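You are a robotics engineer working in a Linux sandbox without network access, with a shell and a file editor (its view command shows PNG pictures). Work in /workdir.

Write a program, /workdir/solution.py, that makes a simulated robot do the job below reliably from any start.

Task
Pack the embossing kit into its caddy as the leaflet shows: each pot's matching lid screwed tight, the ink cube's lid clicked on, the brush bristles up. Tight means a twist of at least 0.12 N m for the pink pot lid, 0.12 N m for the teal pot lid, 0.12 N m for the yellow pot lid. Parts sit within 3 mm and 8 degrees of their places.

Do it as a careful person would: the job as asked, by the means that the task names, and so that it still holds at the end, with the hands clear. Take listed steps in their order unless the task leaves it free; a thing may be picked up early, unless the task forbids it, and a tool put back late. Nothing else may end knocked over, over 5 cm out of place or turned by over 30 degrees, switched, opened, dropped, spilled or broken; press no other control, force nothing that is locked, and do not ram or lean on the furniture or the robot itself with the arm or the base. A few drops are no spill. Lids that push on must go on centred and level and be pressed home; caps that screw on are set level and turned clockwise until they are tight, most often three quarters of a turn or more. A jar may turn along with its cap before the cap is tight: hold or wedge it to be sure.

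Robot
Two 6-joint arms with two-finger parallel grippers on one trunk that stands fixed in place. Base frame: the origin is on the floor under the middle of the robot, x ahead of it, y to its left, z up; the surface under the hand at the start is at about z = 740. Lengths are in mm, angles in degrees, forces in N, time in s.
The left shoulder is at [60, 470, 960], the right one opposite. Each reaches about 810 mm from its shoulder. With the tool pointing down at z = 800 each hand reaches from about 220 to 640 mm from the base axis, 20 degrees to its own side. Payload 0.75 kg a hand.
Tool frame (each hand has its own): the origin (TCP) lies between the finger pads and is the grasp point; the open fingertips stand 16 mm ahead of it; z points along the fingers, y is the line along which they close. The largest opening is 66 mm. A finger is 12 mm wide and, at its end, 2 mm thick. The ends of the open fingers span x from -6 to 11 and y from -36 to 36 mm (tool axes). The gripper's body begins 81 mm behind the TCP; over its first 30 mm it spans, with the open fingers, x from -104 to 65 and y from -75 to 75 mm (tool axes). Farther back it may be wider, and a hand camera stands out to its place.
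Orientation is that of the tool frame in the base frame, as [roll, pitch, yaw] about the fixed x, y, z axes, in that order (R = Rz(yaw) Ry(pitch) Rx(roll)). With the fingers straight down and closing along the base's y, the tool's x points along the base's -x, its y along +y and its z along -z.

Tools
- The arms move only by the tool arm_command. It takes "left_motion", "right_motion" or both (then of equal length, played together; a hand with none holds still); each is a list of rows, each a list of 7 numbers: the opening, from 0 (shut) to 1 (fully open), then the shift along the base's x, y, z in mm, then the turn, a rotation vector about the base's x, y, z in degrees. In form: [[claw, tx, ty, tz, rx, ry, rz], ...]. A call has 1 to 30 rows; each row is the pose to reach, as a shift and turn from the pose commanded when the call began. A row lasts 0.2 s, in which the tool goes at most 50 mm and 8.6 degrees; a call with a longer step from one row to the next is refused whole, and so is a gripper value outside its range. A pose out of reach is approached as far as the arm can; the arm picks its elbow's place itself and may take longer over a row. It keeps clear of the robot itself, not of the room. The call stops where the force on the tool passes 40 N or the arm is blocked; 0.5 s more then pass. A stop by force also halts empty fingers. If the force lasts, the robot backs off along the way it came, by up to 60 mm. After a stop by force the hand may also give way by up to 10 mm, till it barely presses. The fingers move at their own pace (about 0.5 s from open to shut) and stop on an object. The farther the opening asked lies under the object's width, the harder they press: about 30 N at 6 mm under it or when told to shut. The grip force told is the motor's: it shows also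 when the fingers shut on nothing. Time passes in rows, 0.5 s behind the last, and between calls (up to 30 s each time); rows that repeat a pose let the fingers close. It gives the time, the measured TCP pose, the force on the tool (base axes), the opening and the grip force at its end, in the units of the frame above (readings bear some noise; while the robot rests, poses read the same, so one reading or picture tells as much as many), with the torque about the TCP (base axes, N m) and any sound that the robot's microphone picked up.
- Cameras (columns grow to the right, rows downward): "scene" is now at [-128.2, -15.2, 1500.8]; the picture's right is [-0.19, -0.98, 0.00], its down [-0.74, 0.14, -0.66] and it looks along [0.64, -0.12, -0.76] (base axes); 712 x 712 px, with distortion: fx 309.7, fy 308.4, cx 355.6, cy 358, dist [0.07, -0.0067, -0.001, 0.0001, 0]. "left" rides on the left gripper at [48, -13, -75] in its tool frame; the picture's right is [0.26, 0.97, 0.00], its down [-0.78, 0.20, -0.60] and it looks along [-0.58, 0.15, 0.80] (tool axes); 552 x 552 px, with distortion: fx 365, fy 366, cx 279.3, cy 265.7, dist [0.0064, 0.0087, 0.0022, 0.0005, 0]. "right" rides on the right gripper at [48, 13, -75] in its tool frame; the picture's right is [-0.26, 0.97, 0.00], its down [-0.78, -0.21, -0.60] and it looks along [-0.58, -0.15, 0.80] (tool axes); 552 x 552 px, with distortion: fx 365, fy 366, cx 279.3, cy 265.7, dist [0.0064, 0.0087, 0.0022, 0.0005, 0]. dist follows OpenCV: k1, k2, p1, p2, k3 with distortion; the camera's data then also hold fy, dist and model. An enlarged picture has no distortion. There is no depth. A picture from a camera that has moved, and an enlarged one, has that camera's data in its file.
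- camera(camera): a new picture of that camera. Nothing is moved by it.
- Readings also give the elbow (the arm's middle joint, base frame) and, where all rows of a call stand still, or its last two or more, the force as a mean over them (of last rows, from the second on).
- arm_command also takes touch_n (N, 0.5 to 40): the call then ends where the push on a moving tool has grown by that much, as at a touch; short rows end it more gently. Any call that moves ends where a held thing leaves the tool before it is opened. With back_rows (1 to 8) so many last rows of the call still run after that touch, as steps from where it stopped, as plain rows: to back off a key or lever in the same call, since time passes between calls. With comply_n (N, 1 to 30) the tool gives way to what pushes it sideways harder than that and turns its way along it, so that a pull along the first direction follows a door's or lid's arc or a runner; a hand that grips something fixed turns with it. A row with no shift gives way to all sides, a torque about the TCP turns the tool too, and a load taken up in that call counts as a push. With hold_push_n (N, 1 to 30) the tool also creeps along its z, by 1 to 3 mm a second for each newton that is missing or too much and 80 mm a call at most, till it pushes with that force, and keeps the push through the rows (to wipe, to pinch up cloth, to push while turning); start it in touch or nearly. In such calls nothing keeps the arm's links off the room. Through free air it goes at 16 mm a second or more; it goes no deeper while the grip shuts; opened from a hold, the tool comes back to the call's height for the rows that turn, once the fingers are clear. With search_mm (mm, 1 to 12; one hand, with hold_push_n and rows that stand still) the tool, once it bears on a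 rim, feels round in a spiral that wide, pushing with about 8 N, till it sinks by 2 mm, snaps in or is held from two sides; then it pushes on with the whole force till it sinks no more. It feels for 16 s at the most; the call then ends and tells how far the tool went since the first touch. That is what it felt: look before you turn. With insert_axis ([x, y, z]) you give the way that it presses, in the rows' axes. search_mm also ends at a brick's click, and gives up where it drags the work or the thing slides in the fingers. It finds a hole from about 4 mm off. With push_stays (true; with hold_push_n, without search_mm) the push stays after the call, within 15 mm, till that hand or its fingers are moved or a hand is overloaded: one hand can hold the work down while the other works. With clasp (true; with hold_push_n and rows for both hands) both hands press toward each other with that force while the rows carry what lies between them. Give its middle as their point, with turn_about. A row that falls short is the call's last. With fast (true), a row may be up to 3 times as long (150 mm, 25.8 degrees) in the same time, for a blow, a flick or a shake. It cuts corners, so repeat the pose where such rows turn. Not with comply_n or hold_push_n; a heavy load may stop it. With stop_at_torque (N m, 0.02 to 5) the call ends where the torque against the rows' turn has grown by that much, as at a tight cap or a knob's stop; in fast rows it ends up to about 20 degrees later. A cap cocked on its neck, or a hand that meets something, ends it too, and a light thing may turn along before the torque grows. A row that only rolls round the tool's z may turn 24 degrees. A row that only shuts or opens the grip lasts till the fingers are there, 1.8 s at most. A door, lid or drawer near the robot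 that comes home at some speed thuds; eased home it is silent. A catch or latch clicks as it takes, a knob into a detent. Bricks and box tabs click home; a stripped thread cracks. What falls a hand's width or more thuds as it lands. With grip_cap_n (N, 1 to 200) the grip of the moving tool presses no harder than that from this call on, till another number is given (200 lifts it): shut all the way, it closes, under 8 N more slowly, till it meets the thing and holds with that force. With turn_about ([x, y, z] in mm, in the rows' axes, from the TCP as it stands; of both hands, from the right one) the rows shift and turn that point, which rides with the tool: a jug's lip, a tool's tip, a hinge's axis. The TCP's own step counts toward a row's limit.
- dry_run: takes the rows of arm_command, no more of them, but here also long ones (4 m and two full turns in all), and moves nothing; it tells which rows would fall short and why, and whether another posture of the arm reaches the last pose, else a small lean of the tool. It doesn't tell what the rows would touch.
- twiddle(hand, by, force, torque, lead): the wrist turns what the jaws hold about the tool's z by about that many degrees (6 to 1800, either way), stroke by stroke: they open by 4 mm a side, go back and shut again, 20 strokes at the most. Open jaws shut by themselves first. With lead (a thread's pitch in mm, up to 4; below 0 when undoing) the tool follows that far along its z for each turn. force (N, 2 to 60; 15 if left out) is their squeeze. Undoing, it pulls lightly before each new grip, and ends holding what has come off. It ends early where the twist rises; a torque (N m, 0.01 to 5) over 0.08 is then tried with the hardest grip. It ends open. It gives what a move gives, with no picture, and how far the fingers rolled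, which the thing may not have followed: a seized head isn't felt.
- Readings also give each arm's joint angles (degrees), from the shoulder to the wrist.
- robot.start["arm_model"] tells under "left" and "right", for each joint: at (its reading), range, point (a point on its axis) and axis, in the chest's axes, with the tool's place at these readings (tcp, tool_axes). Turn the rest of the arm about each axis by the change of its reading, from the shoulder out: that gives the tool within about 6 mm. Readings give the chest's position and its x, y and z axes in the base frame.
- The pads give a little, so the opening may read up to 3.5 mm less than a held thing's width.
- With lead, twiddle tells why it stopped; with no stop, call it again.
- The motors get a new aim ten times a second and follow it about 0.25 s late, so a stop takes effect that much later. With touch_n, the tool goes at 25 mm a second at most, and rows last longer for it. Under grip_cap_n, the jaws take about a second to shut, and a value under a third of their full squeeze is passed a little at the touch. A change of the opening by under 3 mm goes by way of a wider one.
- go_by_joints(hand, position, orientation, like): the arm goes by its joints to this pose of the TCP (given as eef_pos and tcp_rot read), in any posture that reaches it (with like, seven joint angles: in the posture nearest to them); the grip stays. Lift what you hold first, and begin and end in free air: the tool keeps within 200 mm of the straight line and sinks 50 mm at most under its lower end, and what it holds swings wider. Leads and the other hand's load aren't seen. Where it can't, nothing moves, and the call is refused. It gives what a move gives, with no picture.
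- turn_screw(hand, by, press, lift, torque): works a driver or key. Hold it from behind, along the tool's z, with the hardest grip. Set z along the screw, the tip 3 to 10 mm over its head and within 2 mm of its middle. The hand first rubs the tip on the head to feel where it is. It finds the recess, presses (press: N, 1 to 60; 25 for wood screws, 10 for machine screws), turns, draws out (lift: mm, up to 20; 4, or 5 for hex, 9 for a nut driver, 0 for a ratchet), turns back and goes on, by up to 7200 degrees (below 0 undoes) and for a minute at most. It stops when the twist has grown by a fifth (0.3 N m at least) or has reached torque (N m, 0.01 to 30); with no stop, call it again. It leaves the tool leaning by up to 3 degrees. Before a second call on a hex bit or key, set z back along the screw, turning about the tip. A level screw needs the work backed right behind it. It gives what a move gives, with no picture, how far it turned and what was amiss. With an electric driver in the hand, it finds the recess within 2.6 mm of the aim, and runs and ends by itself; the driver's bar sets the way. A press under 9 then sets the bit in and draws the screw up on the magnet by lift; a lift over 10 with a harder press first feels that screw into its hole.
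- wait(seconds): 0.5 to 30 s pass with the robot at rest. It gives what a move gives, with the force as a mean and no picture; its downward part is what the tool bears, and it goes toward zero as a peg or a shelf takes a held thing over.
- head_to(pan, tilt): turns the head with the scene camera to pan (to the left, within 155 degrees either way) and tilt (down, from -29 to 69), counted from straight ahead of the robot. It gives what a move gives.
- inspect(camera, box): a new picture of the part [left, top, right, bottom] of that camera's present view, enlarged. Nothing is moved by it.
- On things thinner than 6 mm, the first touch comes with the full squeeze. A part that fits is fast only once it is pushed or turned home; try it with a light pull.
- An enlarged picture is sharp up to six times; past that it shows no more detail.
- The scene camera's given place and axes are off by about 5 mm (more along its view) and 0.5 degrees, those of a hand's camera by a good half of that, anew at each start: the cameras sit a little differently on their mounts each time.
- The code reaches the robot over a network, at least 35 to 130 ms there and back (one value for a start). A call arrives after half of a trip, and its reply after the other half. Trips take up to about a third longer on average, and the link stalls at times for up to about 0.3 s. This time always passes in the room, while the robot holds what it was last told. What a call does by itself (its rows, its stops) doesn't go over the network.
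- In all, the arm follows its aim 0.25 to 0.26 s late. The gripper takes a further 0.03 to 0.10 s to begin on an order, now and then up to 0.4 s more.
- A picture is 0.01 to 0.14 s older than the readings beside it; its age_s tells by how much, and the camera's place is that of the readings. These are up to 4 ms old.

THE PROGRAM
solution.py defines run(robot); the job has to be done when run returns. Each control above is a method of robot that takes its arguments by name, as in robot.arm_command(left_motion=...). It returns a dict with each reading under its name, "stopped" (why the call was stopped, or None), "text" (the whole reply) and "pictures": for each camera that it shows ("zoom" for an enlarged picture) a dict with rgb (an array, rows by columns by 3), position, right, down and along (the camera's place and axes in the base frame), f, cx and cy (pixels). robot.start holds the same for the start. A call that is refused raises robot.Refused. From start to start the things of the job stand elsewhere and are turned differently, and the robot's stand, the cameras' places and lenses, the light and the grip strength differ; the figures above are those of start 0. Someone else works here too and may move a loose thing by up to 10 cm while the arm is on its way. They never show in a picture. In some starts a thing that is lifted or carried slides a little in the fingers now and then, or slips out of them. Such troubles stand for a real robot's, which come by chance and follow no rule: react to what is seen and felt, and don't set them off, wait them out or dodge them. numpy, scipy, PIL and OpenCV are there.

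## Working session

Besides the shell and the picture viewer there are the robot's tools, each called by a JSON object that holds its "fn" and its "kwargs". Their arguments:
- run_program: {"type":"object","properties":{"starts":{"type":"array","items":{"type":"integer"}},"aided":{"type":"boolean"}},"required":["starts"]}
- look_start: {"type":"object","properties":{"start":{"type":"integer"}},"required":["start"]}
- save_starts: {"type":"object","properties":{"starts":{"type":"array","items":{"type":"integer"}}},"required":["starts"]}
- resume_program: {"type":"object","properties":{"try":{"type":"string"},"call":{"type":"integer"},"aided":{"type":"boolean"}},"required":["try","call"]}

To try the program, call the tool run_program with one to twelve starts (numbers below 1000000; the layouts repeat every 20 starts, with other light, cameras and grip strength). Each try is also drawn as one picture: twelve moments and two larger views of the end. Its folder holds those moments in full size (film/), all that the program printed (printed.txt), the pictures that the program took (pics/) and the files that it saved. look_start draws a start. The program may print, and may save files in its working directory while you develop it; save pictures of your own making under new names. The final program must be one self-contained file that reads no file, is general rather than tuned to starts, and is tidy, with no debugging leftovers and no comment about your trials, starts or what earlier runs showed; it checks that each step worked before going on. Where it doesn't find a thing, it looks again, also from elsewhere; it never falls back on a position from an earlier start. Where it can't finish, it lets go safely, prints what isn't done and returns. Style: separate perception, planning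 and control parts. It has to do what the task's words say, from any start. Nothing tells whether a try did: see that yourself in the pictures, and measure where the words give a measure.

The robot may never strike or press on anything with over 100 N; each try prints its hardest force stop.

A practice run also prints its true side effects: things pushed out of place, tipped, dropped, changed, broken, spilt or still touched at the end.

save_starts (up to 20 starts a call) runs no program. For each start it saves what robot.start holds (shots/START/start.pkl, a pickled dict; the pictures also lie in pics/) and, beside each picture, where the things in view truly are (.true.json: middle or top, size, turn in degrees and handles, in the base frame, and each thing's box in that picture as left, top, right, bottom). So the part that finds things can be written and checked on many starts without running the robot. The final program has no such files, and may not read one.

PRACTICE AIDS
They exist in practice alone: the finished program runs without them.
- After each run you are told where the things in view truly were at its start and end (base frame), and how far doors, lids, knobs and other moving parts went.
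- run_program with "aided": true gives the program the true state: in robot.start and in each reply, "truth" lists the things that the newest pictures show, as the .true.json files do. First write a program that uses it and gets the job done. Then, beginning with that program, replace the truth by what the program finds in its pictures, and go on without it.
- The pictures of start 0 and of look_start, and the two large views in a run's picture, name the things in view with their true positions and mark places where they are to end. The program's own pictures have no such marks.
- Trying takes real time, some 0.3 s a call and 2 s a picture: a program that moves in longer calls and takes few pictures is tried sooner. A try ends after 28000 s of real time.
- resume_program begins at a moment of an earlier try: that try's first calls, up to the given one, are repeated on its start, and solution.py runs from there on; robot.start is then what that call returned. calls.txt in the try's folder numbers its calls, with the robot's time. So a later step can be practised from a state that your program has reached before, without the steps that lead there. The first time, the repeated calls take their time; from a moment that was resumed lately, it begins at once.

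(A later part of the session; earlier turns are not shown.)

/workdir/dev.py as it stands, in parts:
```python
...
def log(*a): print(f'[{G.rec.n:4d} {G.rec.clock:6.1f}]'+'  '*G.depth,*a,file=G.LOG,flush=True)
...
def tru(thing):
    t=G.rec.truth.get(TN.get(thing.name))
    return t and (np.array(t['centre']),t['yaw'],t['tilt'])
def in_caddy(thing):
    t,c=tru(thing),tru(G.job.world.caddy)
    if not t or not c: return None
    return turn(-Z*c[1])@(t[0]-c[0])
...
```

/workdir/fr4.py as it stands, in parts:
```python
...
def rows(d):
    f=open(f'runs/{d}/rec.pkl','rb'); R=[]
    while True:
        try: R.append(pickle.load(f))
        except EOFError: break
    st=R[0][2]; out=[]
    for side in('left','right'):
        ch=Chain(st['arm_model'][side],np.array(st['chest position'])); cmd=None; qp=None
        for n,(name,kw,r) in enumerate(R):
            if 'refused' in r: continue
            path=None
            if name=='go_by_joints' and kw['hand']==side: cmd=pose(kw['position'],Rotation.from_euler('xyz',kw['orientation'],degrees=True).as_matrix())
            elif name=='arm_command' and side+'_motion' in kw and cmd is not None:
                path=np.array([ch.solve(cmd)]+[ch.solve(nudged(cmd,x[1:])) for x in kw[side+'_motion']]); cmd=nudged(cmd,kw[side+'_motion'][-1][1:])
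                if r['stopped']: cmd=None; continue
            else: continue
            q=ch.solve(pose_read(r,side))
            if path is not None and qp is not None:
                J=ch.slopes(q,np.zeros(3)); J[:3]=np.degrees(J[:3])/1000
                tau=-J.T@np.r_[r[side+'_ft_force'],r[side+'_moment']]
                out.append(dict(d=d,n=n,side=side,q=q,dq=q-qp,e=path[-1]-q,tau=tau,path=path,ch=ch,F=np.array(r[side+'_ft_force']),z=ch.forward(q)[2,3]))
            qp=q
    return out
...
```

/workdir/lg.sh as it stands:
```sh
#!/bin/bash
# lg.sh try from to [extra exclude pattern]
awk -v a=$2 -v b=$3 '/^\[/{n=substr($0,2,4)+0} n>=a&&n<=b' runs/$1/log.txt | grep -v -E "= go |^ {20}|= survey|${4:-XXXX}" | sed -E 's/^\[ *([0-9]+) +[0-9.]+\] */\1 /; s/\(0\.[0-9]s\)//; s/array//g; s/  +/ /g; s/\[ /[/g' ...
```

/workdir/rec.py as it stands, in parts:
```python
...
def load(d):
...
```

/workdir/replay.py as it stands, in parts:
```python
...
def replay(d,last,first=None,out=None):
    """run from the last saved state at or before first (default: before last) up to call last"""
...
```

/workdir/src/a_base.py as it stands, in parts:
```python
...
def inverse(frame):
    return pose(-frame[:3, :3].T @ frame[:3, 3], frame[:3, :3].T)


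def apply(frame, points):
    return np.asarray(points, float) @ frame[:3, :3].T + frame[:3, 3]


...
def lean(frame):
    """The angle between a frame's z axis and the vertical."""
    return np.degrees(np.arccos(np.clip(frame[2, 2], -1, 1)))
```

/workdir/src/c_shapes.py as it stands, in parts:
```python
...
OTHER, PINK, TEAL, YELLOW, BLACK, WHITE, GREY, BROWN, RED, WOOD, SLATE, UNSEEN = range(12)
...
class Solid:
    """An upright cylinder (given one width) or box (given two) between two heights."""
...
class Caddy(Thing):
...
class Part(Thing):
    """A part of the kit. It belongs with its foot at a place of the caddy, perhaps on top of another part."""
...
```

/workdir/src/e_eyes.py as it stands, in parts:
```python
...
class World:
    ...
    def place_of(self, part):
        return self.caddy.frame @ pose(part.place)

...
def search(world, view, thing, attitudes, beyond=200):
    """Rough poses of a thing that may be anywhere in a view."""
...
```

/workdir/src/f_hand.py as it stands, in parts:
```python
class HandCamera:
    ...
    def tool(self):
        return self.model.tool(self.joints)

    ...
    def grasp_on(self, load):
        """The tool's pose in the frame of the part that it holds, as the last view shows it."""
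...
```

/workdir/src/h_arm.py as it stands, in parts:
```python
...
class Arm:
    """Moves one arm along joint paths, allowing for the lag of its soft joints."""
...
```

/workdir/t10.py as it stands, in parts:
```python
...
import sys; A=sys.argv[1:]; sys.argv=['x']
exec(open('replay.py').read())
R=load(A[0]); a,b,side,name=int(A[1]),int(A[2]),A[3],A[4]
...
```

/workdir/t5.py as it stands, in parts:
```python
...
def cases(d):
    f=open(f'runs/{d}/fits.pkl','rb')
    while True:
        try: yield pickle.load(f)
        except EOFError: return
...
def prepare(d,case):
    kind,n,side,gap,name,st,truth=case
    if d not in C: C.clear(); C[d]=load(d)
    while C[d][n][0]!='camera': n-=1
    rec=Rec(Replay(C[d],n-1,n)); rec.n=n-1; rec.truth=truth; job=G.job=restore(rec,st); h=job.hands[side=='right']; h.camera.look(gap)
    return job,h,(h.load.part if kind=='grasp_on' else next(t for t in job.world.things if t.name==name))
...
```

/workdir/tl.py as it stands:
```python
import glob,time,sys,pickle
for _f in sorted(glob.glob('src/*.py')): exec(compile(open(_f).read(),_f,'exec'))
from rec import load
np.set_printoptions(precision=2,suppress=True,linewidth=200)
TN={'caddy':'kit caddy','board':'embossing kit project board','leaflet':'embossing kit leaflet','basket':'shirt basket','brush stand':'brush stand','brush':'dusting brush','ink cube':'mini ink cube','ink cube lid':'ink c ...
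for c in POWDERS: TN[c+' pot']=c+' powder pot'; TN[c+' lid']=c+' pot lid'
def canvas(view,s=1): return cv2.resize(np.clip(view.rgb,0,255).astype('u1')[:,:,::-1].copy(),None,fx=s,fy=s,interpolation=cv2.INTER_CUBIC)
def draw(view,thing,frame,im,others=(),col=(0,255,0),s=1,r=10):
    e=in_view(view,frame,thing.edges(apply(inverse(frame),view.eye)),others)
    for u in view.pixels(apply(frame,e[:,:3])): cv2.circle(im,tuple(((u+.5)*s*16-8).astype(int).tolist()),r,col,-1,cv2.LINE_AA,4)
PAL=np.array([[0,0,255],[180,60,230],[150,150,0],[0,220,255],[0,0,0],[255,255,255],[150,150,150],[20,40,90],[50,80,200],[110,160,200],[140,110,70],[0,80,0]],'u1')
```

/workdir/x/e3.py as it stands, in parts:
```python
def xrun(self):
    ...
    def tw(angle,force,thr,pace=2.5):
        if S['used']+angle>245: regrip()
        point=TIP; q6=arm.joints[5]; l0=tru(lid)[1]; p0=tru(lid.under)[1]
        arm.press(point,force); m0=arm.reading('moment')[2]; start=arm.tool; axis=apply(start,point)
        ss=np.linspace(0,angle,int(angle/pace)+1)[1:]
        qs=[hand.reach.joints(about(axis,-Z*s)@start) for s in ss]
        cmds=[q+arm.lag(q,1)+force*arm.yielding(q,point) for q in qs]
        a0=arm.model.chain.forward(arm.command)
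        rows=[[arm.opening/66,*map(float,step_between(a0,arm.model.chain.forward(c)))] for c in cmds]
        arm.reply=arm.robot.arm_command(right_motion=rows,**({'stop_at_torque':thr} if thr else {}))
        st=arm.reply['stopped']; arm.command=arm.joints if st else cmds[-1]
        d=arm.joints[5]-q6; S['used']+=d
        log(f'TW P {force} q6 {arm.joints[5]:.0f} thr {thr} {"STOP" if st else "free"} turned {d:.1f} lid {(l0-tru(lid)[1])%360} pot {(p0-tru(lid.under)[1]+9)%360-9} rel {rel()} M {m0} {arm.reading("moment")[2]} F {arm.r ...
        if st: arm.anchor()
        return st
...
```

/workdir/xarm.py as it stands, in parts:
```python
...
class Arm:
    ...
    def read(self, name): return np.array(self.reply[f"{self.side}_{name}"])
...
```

View /workdir/v/o.png

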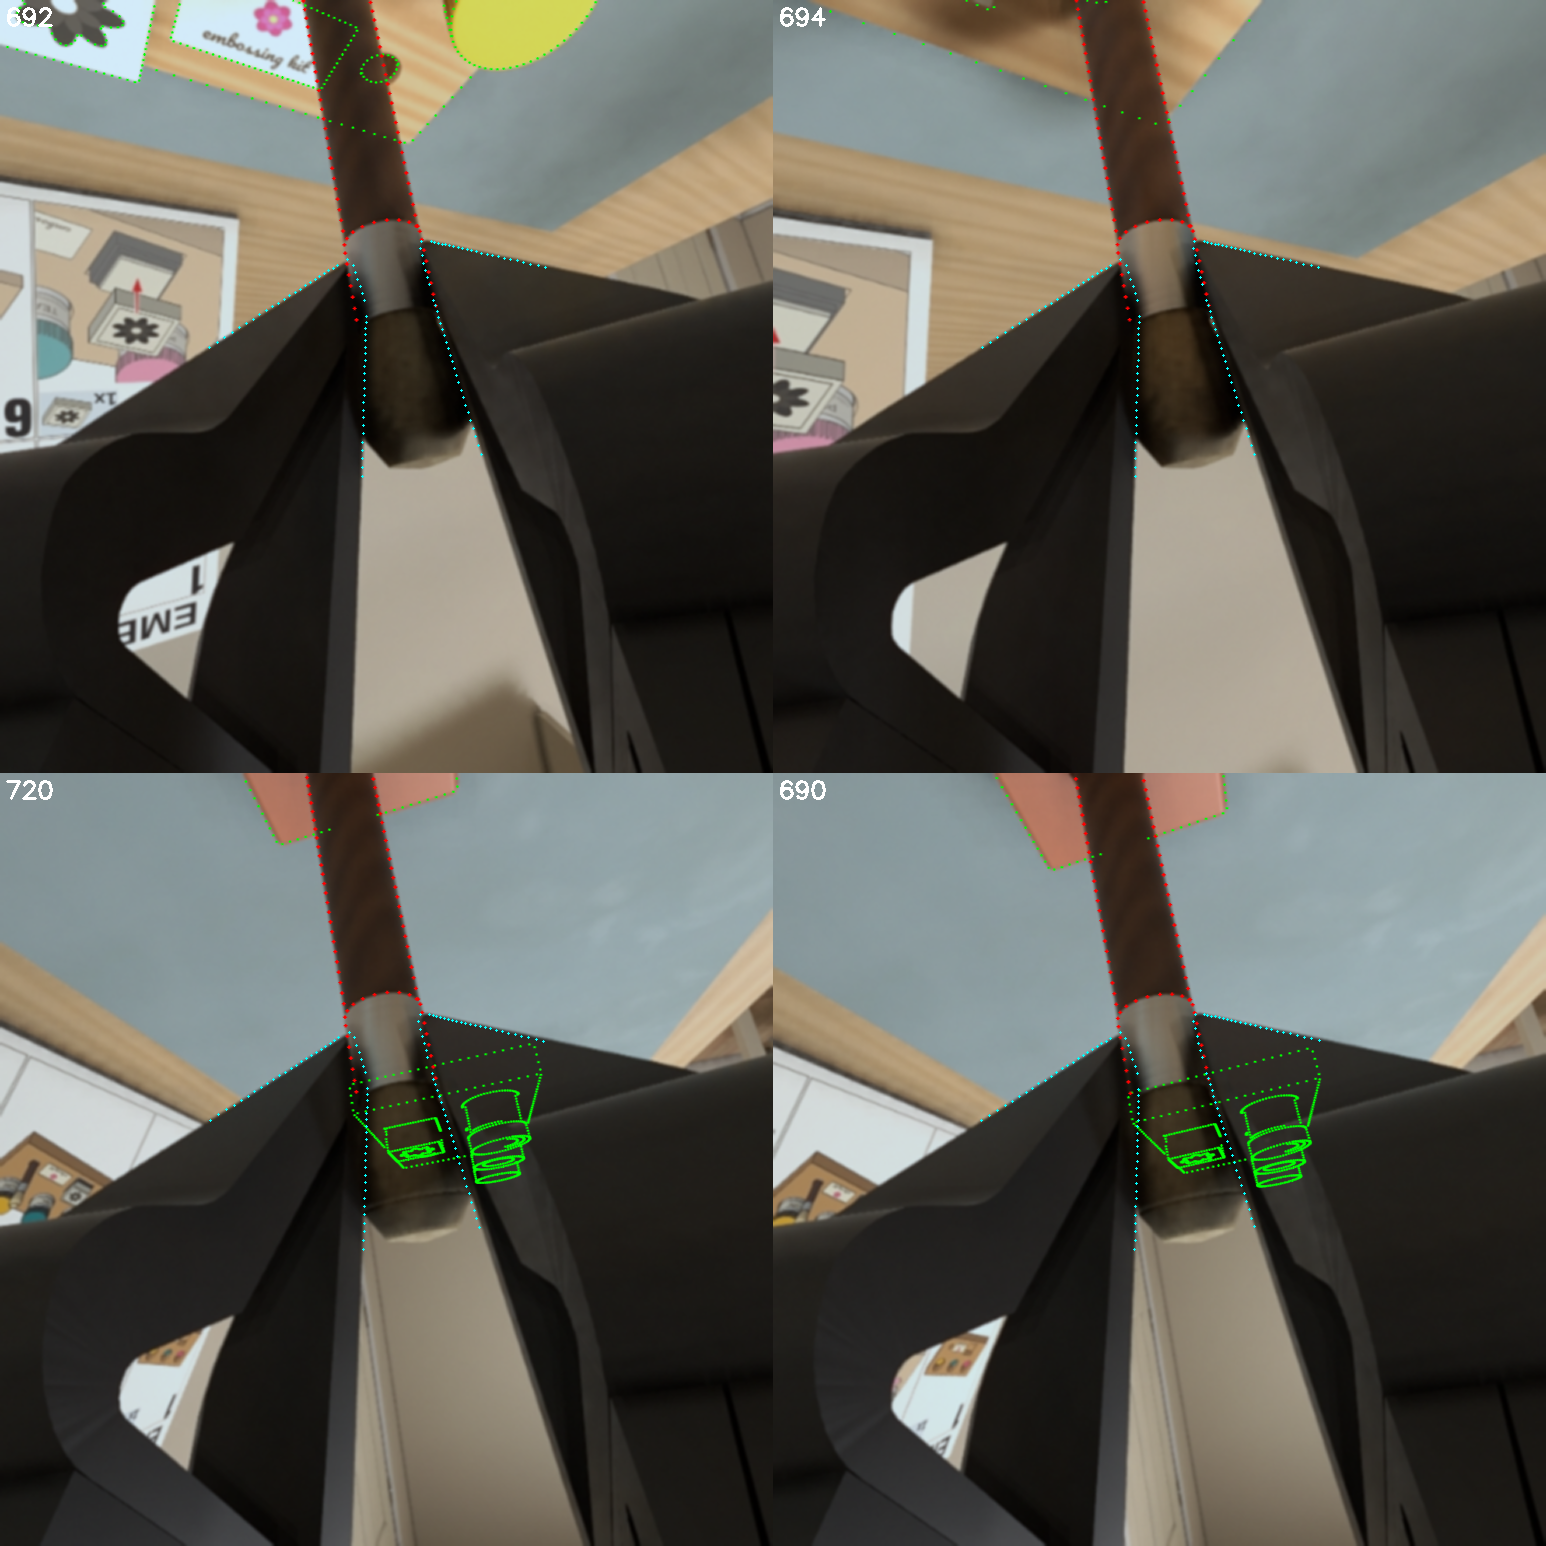

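```bash
cd /workdir && python - <<'EOF'
import glob,re
n=0
for f in sorted(glob.glob('runs/0[2-4]*/log.txt')):
    if int(f[5:8])<27: continue
    cur=None; seq=[]; input_=False
    for l in open(f):
        m=re.search(r'pick \w+ (Hold\(.*)',l)
        if m: cur=m[1]
        if re.search(r'\] +put ',l): input_='None' in l; seq=[]; k=l[:5]
        m=re.search(r'lower \(\) left ([-\d.]+)',l)
        if m and input_: seq.append(float(m[1]))
        if input_ and ('let_go' in l or '!!' in l):
            n+=1
            if len(seq)>1: print(f[5:16],k,cur,seq)
            input_=False
print(n)
EOF
W=230 ./lg.sh 045_start57 80 125 "home_in|= press|= grip"; grep -E "^\[ +9[5-9] " runs/045_start57/log.txt | cut -c1-200;  W=200 ./lg.sh 045_start79 55 75 "home_in|= press|= grip"; python t11.py 045_start79 045_start43 | grep -A10 "yellow lid"
```

```text
027_start13 [ 104 Hold(teal pot,left,pitch 0,cost 0.1) [15.6, 1.2]
029_start0/ [ 146 Hold(yellow pot,left,pitch -50,cost 2.9) [13.1, -0.5]
042_start56 [ 206 Hold(pink lid,right,pitch -30,cost 1.5) [5.1, 4.9]
044_start40 [ 112 Hold(teal pot,right,pitch 0,cost 0.1) [16.0, 1.8]
045_start43 [ 690 Hold(brush,right,pitch -40,cost 3.3) [14.5, 14.4, 14.3, 14.0]
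045_start48 [ 102 Hold(teal pot,left,pitch -40,cost 2.6) [12.0, 5.7, 5.6, 5.7]
045_start48 [1398 Hold(pink lid,right,pitch -30,cost 1.6) [15.5, 15.2, 14.8, 14.5]
045_start48 [1422 Hold(pink lid,right,pitch -30,cost 1.6) [14.8, 14.0, 13.9, 13.5]
045_start48 [1448 Hold(pink lid,right,pitch -30,cost 1.6) [15.0, 14.5, 13.6, 13.5]
045_start48 [2102 Hold(ink cube lid,right,pitch -10,cost 0.9) [7.7, 7.0, 6.6, 6.6]
152
86 carry pink pot
86 pick right Hold(pink pot,right,pitch 0,cost 0.1)
89 = measure pink pot sup 0.91 like 0.10 shown 1.00 doubt 0.00 at [339.8 -0. 773.1] lean 0.0 ERR [2.6 -1.3 0. ] tilt 0 
94 = lower () left -0.6 miss [0.1 -0.32 -0.61] turn [0.2 -0.3 0.3] F [-6.9 -8.3 3.3] 
94 = come_down miss [0. -0.3 -0.6 0.2 -0.3 0.3] 
97 = grasp_on change [0. -0.1 -1. -0.2 0. 0. ] sup [0.9, 0.9, 0.9, 0.9, 0.9, 0.9, 0.43] at [338.6 -2.4 791. ] lean 0.5 ERR [2.2 -1.1 0.9] tilt 0 
97 put right None
98 !! go the right arm has not arrived
98 STEP
98 carry_on right
104 !! carry_on the caddy is not to be seen
104 STEP
104 carry_on right
108 !! carry_on the caddy is not to be seen
108 STEP
108 carry_on right
112 !! carry_on the caddy is not to be seen
112 STEP
112 carry_on right
116 !! carry_on the caddy is not to be seen
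116 STEP
116 carry_on right
116 put_back right
121 = let_go true (([344., 4., 773.]), -118.0, 0) in caddy [35.28 187.41 13. ] 
121 STEP
[  95  233.6]       = grip gap 38.4 force 29.4 (0.0s)
[  97  235.5]       = grasp_on change [ 0.  -0.1 -1.  -0.2  0.   0. ] sup [0.9, 0.9, 0.9, 0.9, 0.9, 0.9, 0.43] at [338.6  -2.4 791. ] lean 0.5 ERR [ 2.2 -1.1  0.9] tilt 0 (0.4s)
[  97  235.5]   put right None
[  98  240.0]       !! go the right arm has not arrived
[  98  240.0] STEP
[  98  240.0] carry_on  right
58 carry pink pot
58 pick left Hold(pink pot,left,pitch -30,cost 1.3)
61 !! measure the pink pot is not where it was
61 STEP
66 carry pink pot
66 pick left Hold(pink pot,left,pitch -30,cost 1.9)
69 = measure pink pot sup 0.93 like 0.71 shown 1.00 doubt 0.00 at [428. -119.1 773.2] lean 0.0 ERR [0.3 0.2 0. ] tilt 0 
75 = lower () left -1.7 miss [-0.76 1.39 -1.67] turn [0.4 0.8 0.2] F [-12.6 19.3 3.9] 
75 = come_down miss [-0.6 1.3 -1.6 0.4 0.8 0.2] 
045_start79 yellow lid
  809 right tilt 19 turned 0 true 0 sunk 0.00 err [0. 0. 0. 0.] sup 0.92
  823 right tilt 20 turned 72 true 71 sunk 0.59 err [0.35 0.34 0.33 0.34] sup 0.92
  837 right tilt 19 turned 144 true 141 sunk 1.18 err [0.4  0.31 0.31 0.3 ] sup 0.93
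  852 right tilt 20 turned 216 true 212 sunk 1.77 err [0.26 0.16 0.15 0.15] sup 0.95
  866 right tilt 19 turned 288 true 283 sunk 2.36 err [0.28 0.21 0.2  0.2 ] sup 0.92
  880 right tilt 20 turned 360 true 354 sunk 2.95 err [0.24 0.16 0.15 0.16] sup 0.93
  895 right tilt 20 turned 432 true 424 sunk 3.53 err [0.19 0.1  0.1  0.09] sup 0.92
  908 right tilt 19 turned 504 true 432 sunk 3.60 err [0.38 0.24 0.23 0.23] sup 0.90
  922 right tilt 20 turned 576 true 436 sunk 3.63 err [0.62 0.49 0.48 0.48] sup 0.92
  940 right tilt 19 turned 648 true 436 sunk 3.63 err [-0.04 -0.16 -0.18 -0.17] sup 0.92
--
045_start43 yellow lid
  469 left tilt 0 turned 0 true 0 sunk 0.00 err [0. 0. 0. 0.] sup 0.93
  486 left tilt 0 turned 270 true 266 sunk 2.22 err [-0.18  0.05  0.08  0.08] sup 0.90
  503 left tilt 0 turned 450 true 434 sunk 3.62 err [-0.1  -0.1  -0.12 -0.12] sup 0.88
  519 left tilt 0 turned 540 true 436 sunk 3.63 err [0.6  0.41 0.36 0.37] sup 0.92
  538 left tilt 0 turned 630 true 436 sunk 3.63 err [ 0.11 -0.19 -0.25 -0.26] sup 0.92
  544 left tilt 19 turned 630 true 436 sunk 3.63 err [-0.94 -1.47 -1.59 -1.58] sup 0.92
  560 left tilt 19 turned 630 true 449 sunk 3.74 err [-0.66 -0.89 -0.95 -0.94] sup 0.93
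  575 left tilt 19 turned 630 true 450 sunk 3.75 err [-0.63 -0.98 -1.06 -1.05] sup 0.94
```

```bash
cd /workdir && python - <<'EOF'
exec(open('replay.py').read())
R=load('045_start57')
for i in (96,98,99,100):
    n,k,r=R[i]; print(i,n,len(k.get('right_motion',[])),r['right_joint angles'],r['right_eef_pos'],r['right_ft_force']); 
print(R[98][2]['text'])
print(np.array(R[98][1]['right_motion']).round(1))
t=Arm.travel
def tr(s,p): print(p[[0,len(p)//2,-1]].round(1)); return t(s,p)
Arm.travel=tr
replay('045_start57',98)
print(R[0][2]['arm_model']['right']['range'])
EOF
```

```text
96 arm_command 6 [57.8, 49.6, 0.0, 61.6, 4.6, 67.9, 1.1] [340.4, 3.5, 801.8] [2.3, 2.0, -7.3]
98 arm_command 16 [38.9, 62.7, 0.0, 19.9, 4.6, 96.2, -5.8] [513.3, -83.6, 884.5] [-13.9, -11.1, -0.8]
99 go_by_joints 0 [38.9, 63.1, 0.0, 18.4, 4.5, 97.4, -5.7] [513.3, -84.0, 887.7] [-0.8, -1.7, 1.3]
100 go_by_joints 0 [38.9, 62.6, 0.0, 21.2, 4.5, 95.7, -5.8] [511.9, -84.9, 878.3] [-4.0, -2.6, -5.8]
clock: 240.0
left_eef_pos: [259.0, 470.9, 1020.4]
left_tcp_rot: [179.8, -0.1, -179.9]
left_ft_force: [3.7, -0.5, -0.4]
left_mean force: [3.62, -0.29, -0.45]
left_moment: [-0.01, -0.05, 0.01]
left_finger_gap: 65.8
left_gripper_force: 0.0
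left_joint angles: [-0.1, -30.2, 0.0, 125.7, -0.2, 84.6, 0.0]
left_elbow: [-38.8, 469.7, 1250.3]
right_eef_pos: [513.3, -83.6, 884.5]
right_tcp_rot: [175.6, 1.7, -134.9]
right_ft_force: [-13.9, -11.1, -0.8]
right_mean force: [-14.67, -11.23, -1.25]
right_moment: [0.13, -0.23, 0.0]
right_finger_gap: 38.4
right_gripper_force: 29.8
right_joint angles: [38.9, 62.7, 0.0, 19.9, 4.6, 96.2, -5.8]
right_elbow: [288.6, -284.4, 1043.1]
right joints allow a turn about the tool's z of: [180.0, -170.0]
chest position: [-0.1, 0.1, 960.1]
chest axes: [[1.0, 0.0, 0.0], [0.0, 1.0, 0.0], [0.0, 0.0, 1.0]]
head pan, tilt: [-2.5, 56.6]
[[  0.    0.3   0.6   4.5   0.1  -0.    0. ]
 [  0.   -0.1   0.2  12.9   0.1  -0.    0.1]
 [  0.    0.4  -2.3  18.8  -0.5   0.4   0.1]
 [  0.   15.4  -8.9   5.1  -2.    1.4  -0.8]
 [  0.   35.7 -14.1  11.4  -1.9   1.4  -1.9]
 [  0.   57.8 -21.5  18.5  -1.7   1.3  -3.2]
 [  0.   80.3 -31.2  26.   -1.6   1.3  -4.5]
 [  0.  102.  -42.7  33.5  -1.5   1.2  -5.8]
 [  0.  121.7 -55.2  40.5  -1.4   1.1  -7. ]
 [  0.  138.5 -67.7  46.8  -1.3   1.   -8.1]
 [  0.  151.9 -79.1  52.   -1.2   0.9  -9. ]
 [  0.  161.5 -88.1  55.8  -1.2   0.9  -9.7]
 [  0.  167.2 -93.9  58.2  -1.1   0.8 -10.1]
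 [  0.  169.1 -95.9  59.   -1.1   0.8 -10.3]
 [  0.  169.1 -95.9  59.   -1.1   0.8 -10.3]
 [  0.  169.1 -95.9  59.   -1.1   0.8 -10.3]]
[[-57.8  41.4  74.3   0.   56.    4.5]
 [-28.9   5.7 100.    0.   70.2   2.3]
 [  0.  -30.  125.7   0.   84.3   0. ]]
[[ -0.1 -30.1 126.    0.   84.2  -0.1]
 [ 28.8   8.5  93.1   2.4  77.9  -0.3]
 [ 57.8  47.1  60.2   4.8  71.7  -0.5]]
[[57.7 46.8 60.6  4.6 71.6 -0.4]
 [57.8 48.6 60.6  4.7 69.8  0.4]
 [57.8 50.3 60.7  4.8 68.   1.1]]
[[57.8 49.5 61.7  4.6 67.9  1.1]
 [48.8 53.6 43.6  4.6 81.6 -2.1]
 [38.9 60.3 24.6  4.6 93.6 -5.6]]
Setback: the right arm has not arrived
[[-175.0, 175.0], [-104.0, 70.0], [0.0, 0.0], [2.0, 178.0], [-175.0, 175.0], [-105.0, 126.0], [-175.0, 175.0]]
```

```bash
cd /workdir && cat > t13.py <<'EOF'
"""t13.py: brush in-hand bias vs model size"""
import sys; A=sys.argv[1:]; sys.argv=['x']
exec(open('t5.py').read().split("if __name__")[0])
V=[(13.3,59,13.9),(13.5,59,14.1),(13.7,59,14.3),(13.5,60,14.1)]
def one(a):
    d,k=a; out=[]
    job,h,th=prepare(d,k); w=job.world; cam=h.camera
    for D,L,F in V:
        solids=[Solid(D,0,L,BROWN),Solid(F,L,76,GREY,weight=.5),Solid(16,76,94,WOOD,weight=0),Solid(10,94,99,WOOD,weight=0)]
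        p=Part('brush',solids,solids,(*Caddy.BRUSH_HOLE,Caddy.FLOOR),entry=15,grip=68,pitch=30); l=h.load._replace(part=p)
        for _ in range(2): l=l._replace(grasp=cam.grasp_on(l))
        f=cam.tool@inverse(l.grasp); e=f[:3,3]-apply(w.caddy.frame,in_caddy(th)); y=cam.tool[:3,1]; x=np.cross(y,Z)
        out.append([e@x,e@y,e[2],lean(f)-tru(th)[2]])
    return d,k[1],180-lean(cam.tool),np.linalg.norm((f-w.place_of(th))[:3,3]),np.array(out)
todo=[(d,k) for d in [f.split('/')[1] for f in sorted(glob.glob('runs/*/fits.pkl')) if '045_start48' not in f] for k in cases(d) if k[0]=='grasp_on' and any(h[-1] and h[-1][0]=='brush' for h in k[5]['hands'])]
with Pool(2) as p: res=[r for r in p.map(one,todo,8) if r[3]<40]
for d,n,t,_,o in res: print(d,n,round(t),*o.round(1))
print('mean',*np.mean([r[4] for r in res],0)); print('std',*np.std([r[4] for r in res],0))
EOF
time python t13.py
```

```text
027_start13 567 18 [-0.9  0.2  1.1 -1.8] [-0.3  0.1  0.3 -1.6] [ 0.7 -0.1 -1.1 -1. ] [-0.4  0.1 -0.4 -1.9]
028_start8 1149 18 [-2.8 -0.3  2.1 -1.4] [-1.9 -0.4  1.  -1.6] [-0.8 -0.5 -0.5 -1.3] [-2.  -0.4  0.3 -1.3]
029_start0 645 17 [-1.1 -0.2  0.9 -1.8] [-0.4 -0.3  0.1 -1.5] [ 0.1 -0.3 -0.4 -1.3] [-0.5 -0.3 -0.6 -2. ]
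030_start8 1444 18 [-0.7 -1.   0.5 -1.3] [-0.1 -1.1 -0.2 -1. ] [ 0.2 -1.1  1.   1.4] [-0.9 -1.   1.5  1.7]
031_start59 945 18 [-1.1  0.2 -0.2 -1.9] [-0.4  0.1 -1.  -1.9] [ 0.6  0.  -2.5 -1.2] [-0.5  0.2 -1.8 -1.7]
042_start50 900 20 [-1.9  0.3  2.4 -1.8] [-1.1  0.2  1.5 -1.8] [-0.2  0.   0.3 -1.2] [-1.2  0.2  0.8 -1.6]
042_start56 799 19 [-2.3 -0.3  1.9 -1.3] [-1.6 -0.4  1.  -1.6] [-1.2 -0.5  0.5 -1.7] [-1.8 -0.4  0.5 -1.1]
044_start40 716 18 [ 0.  -0.3  0.4 -1.1] [ 0.8 -0.4 -0.6 -0.8] [ 1.2 -0.4 -1.  -0.6] [ 0.7 -0.4 -1.4 -1.2]
044_start41 669 26 [-0.7 -0.2  1.2 -2.1] [-0.1 -0.3  0.6 -1.7] [ 0.6 -0.4  0.  -1.3] [-0.2 -0.3 -0.2 -2.4]
044_start49 737 17 [-2.  -0.   1.4 -1. ] [-1.4 -0.1  0.9 -1.2] [-1.  -0.2  0.4 -1. ] [-1.5 -0.1  0.1 -1.5]
045_start43 694 40 [-2.5 -0.3  0.1  0.5] [-1.6 -0.4 -0.2  0.2] [-0.9 -0.5 -0.4  0.9] [-1.6 -0.4 -1.2  0.1]
045_start43 1078 40 [-2.4 -0.1 -0.   0.3] [-1.5 -0.2 -0.3 -0.3] [-0.6 -0.3 -0.5  0. ] [-1.6 -0.2 -1.1 -0.7]
045_start47 649 16 [-0.8  1.3 -0.7  0.2] [-0.5  1.3 -0.3 -1.7] [ 0.5  1.2 -1.7 -1.3] [-0.6  1.3 -1.  -1.8]
045_start57 925 39 [-2.2  1.1  0.8 -2.8] [-1.2  1.   0.2 -2.1] [-0.6  0.9 -0.1 -2.2] [-1.3  1.  -0.6 -2.9]
045_start79 1076 17 [-0.6 -0.5  1.1 -1.6] [ 0.1 -0.6  0.3 -1.9] [ 0.8 -0.7 -0.6 -1.7] [ 0.  -0.6 -0.5 -1.4]
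mean [-1.46 -0.    0.86 -1.26] [-0.76 -0.09  0.21 -1.37] [-0.04 -0.18 -0.44 -0.9 ] [-0.91 -0.08 -0.36 -1.32]
std [0.83 0.57 0.84 0.9 ] [0.76 0.58 0.67 0.62] [0.73 0.57 0.87 0.93] [0.74 0.57 0.86 1.06]
real	1m12.129s
user	2m9.753s
sys	0m0.349s
```

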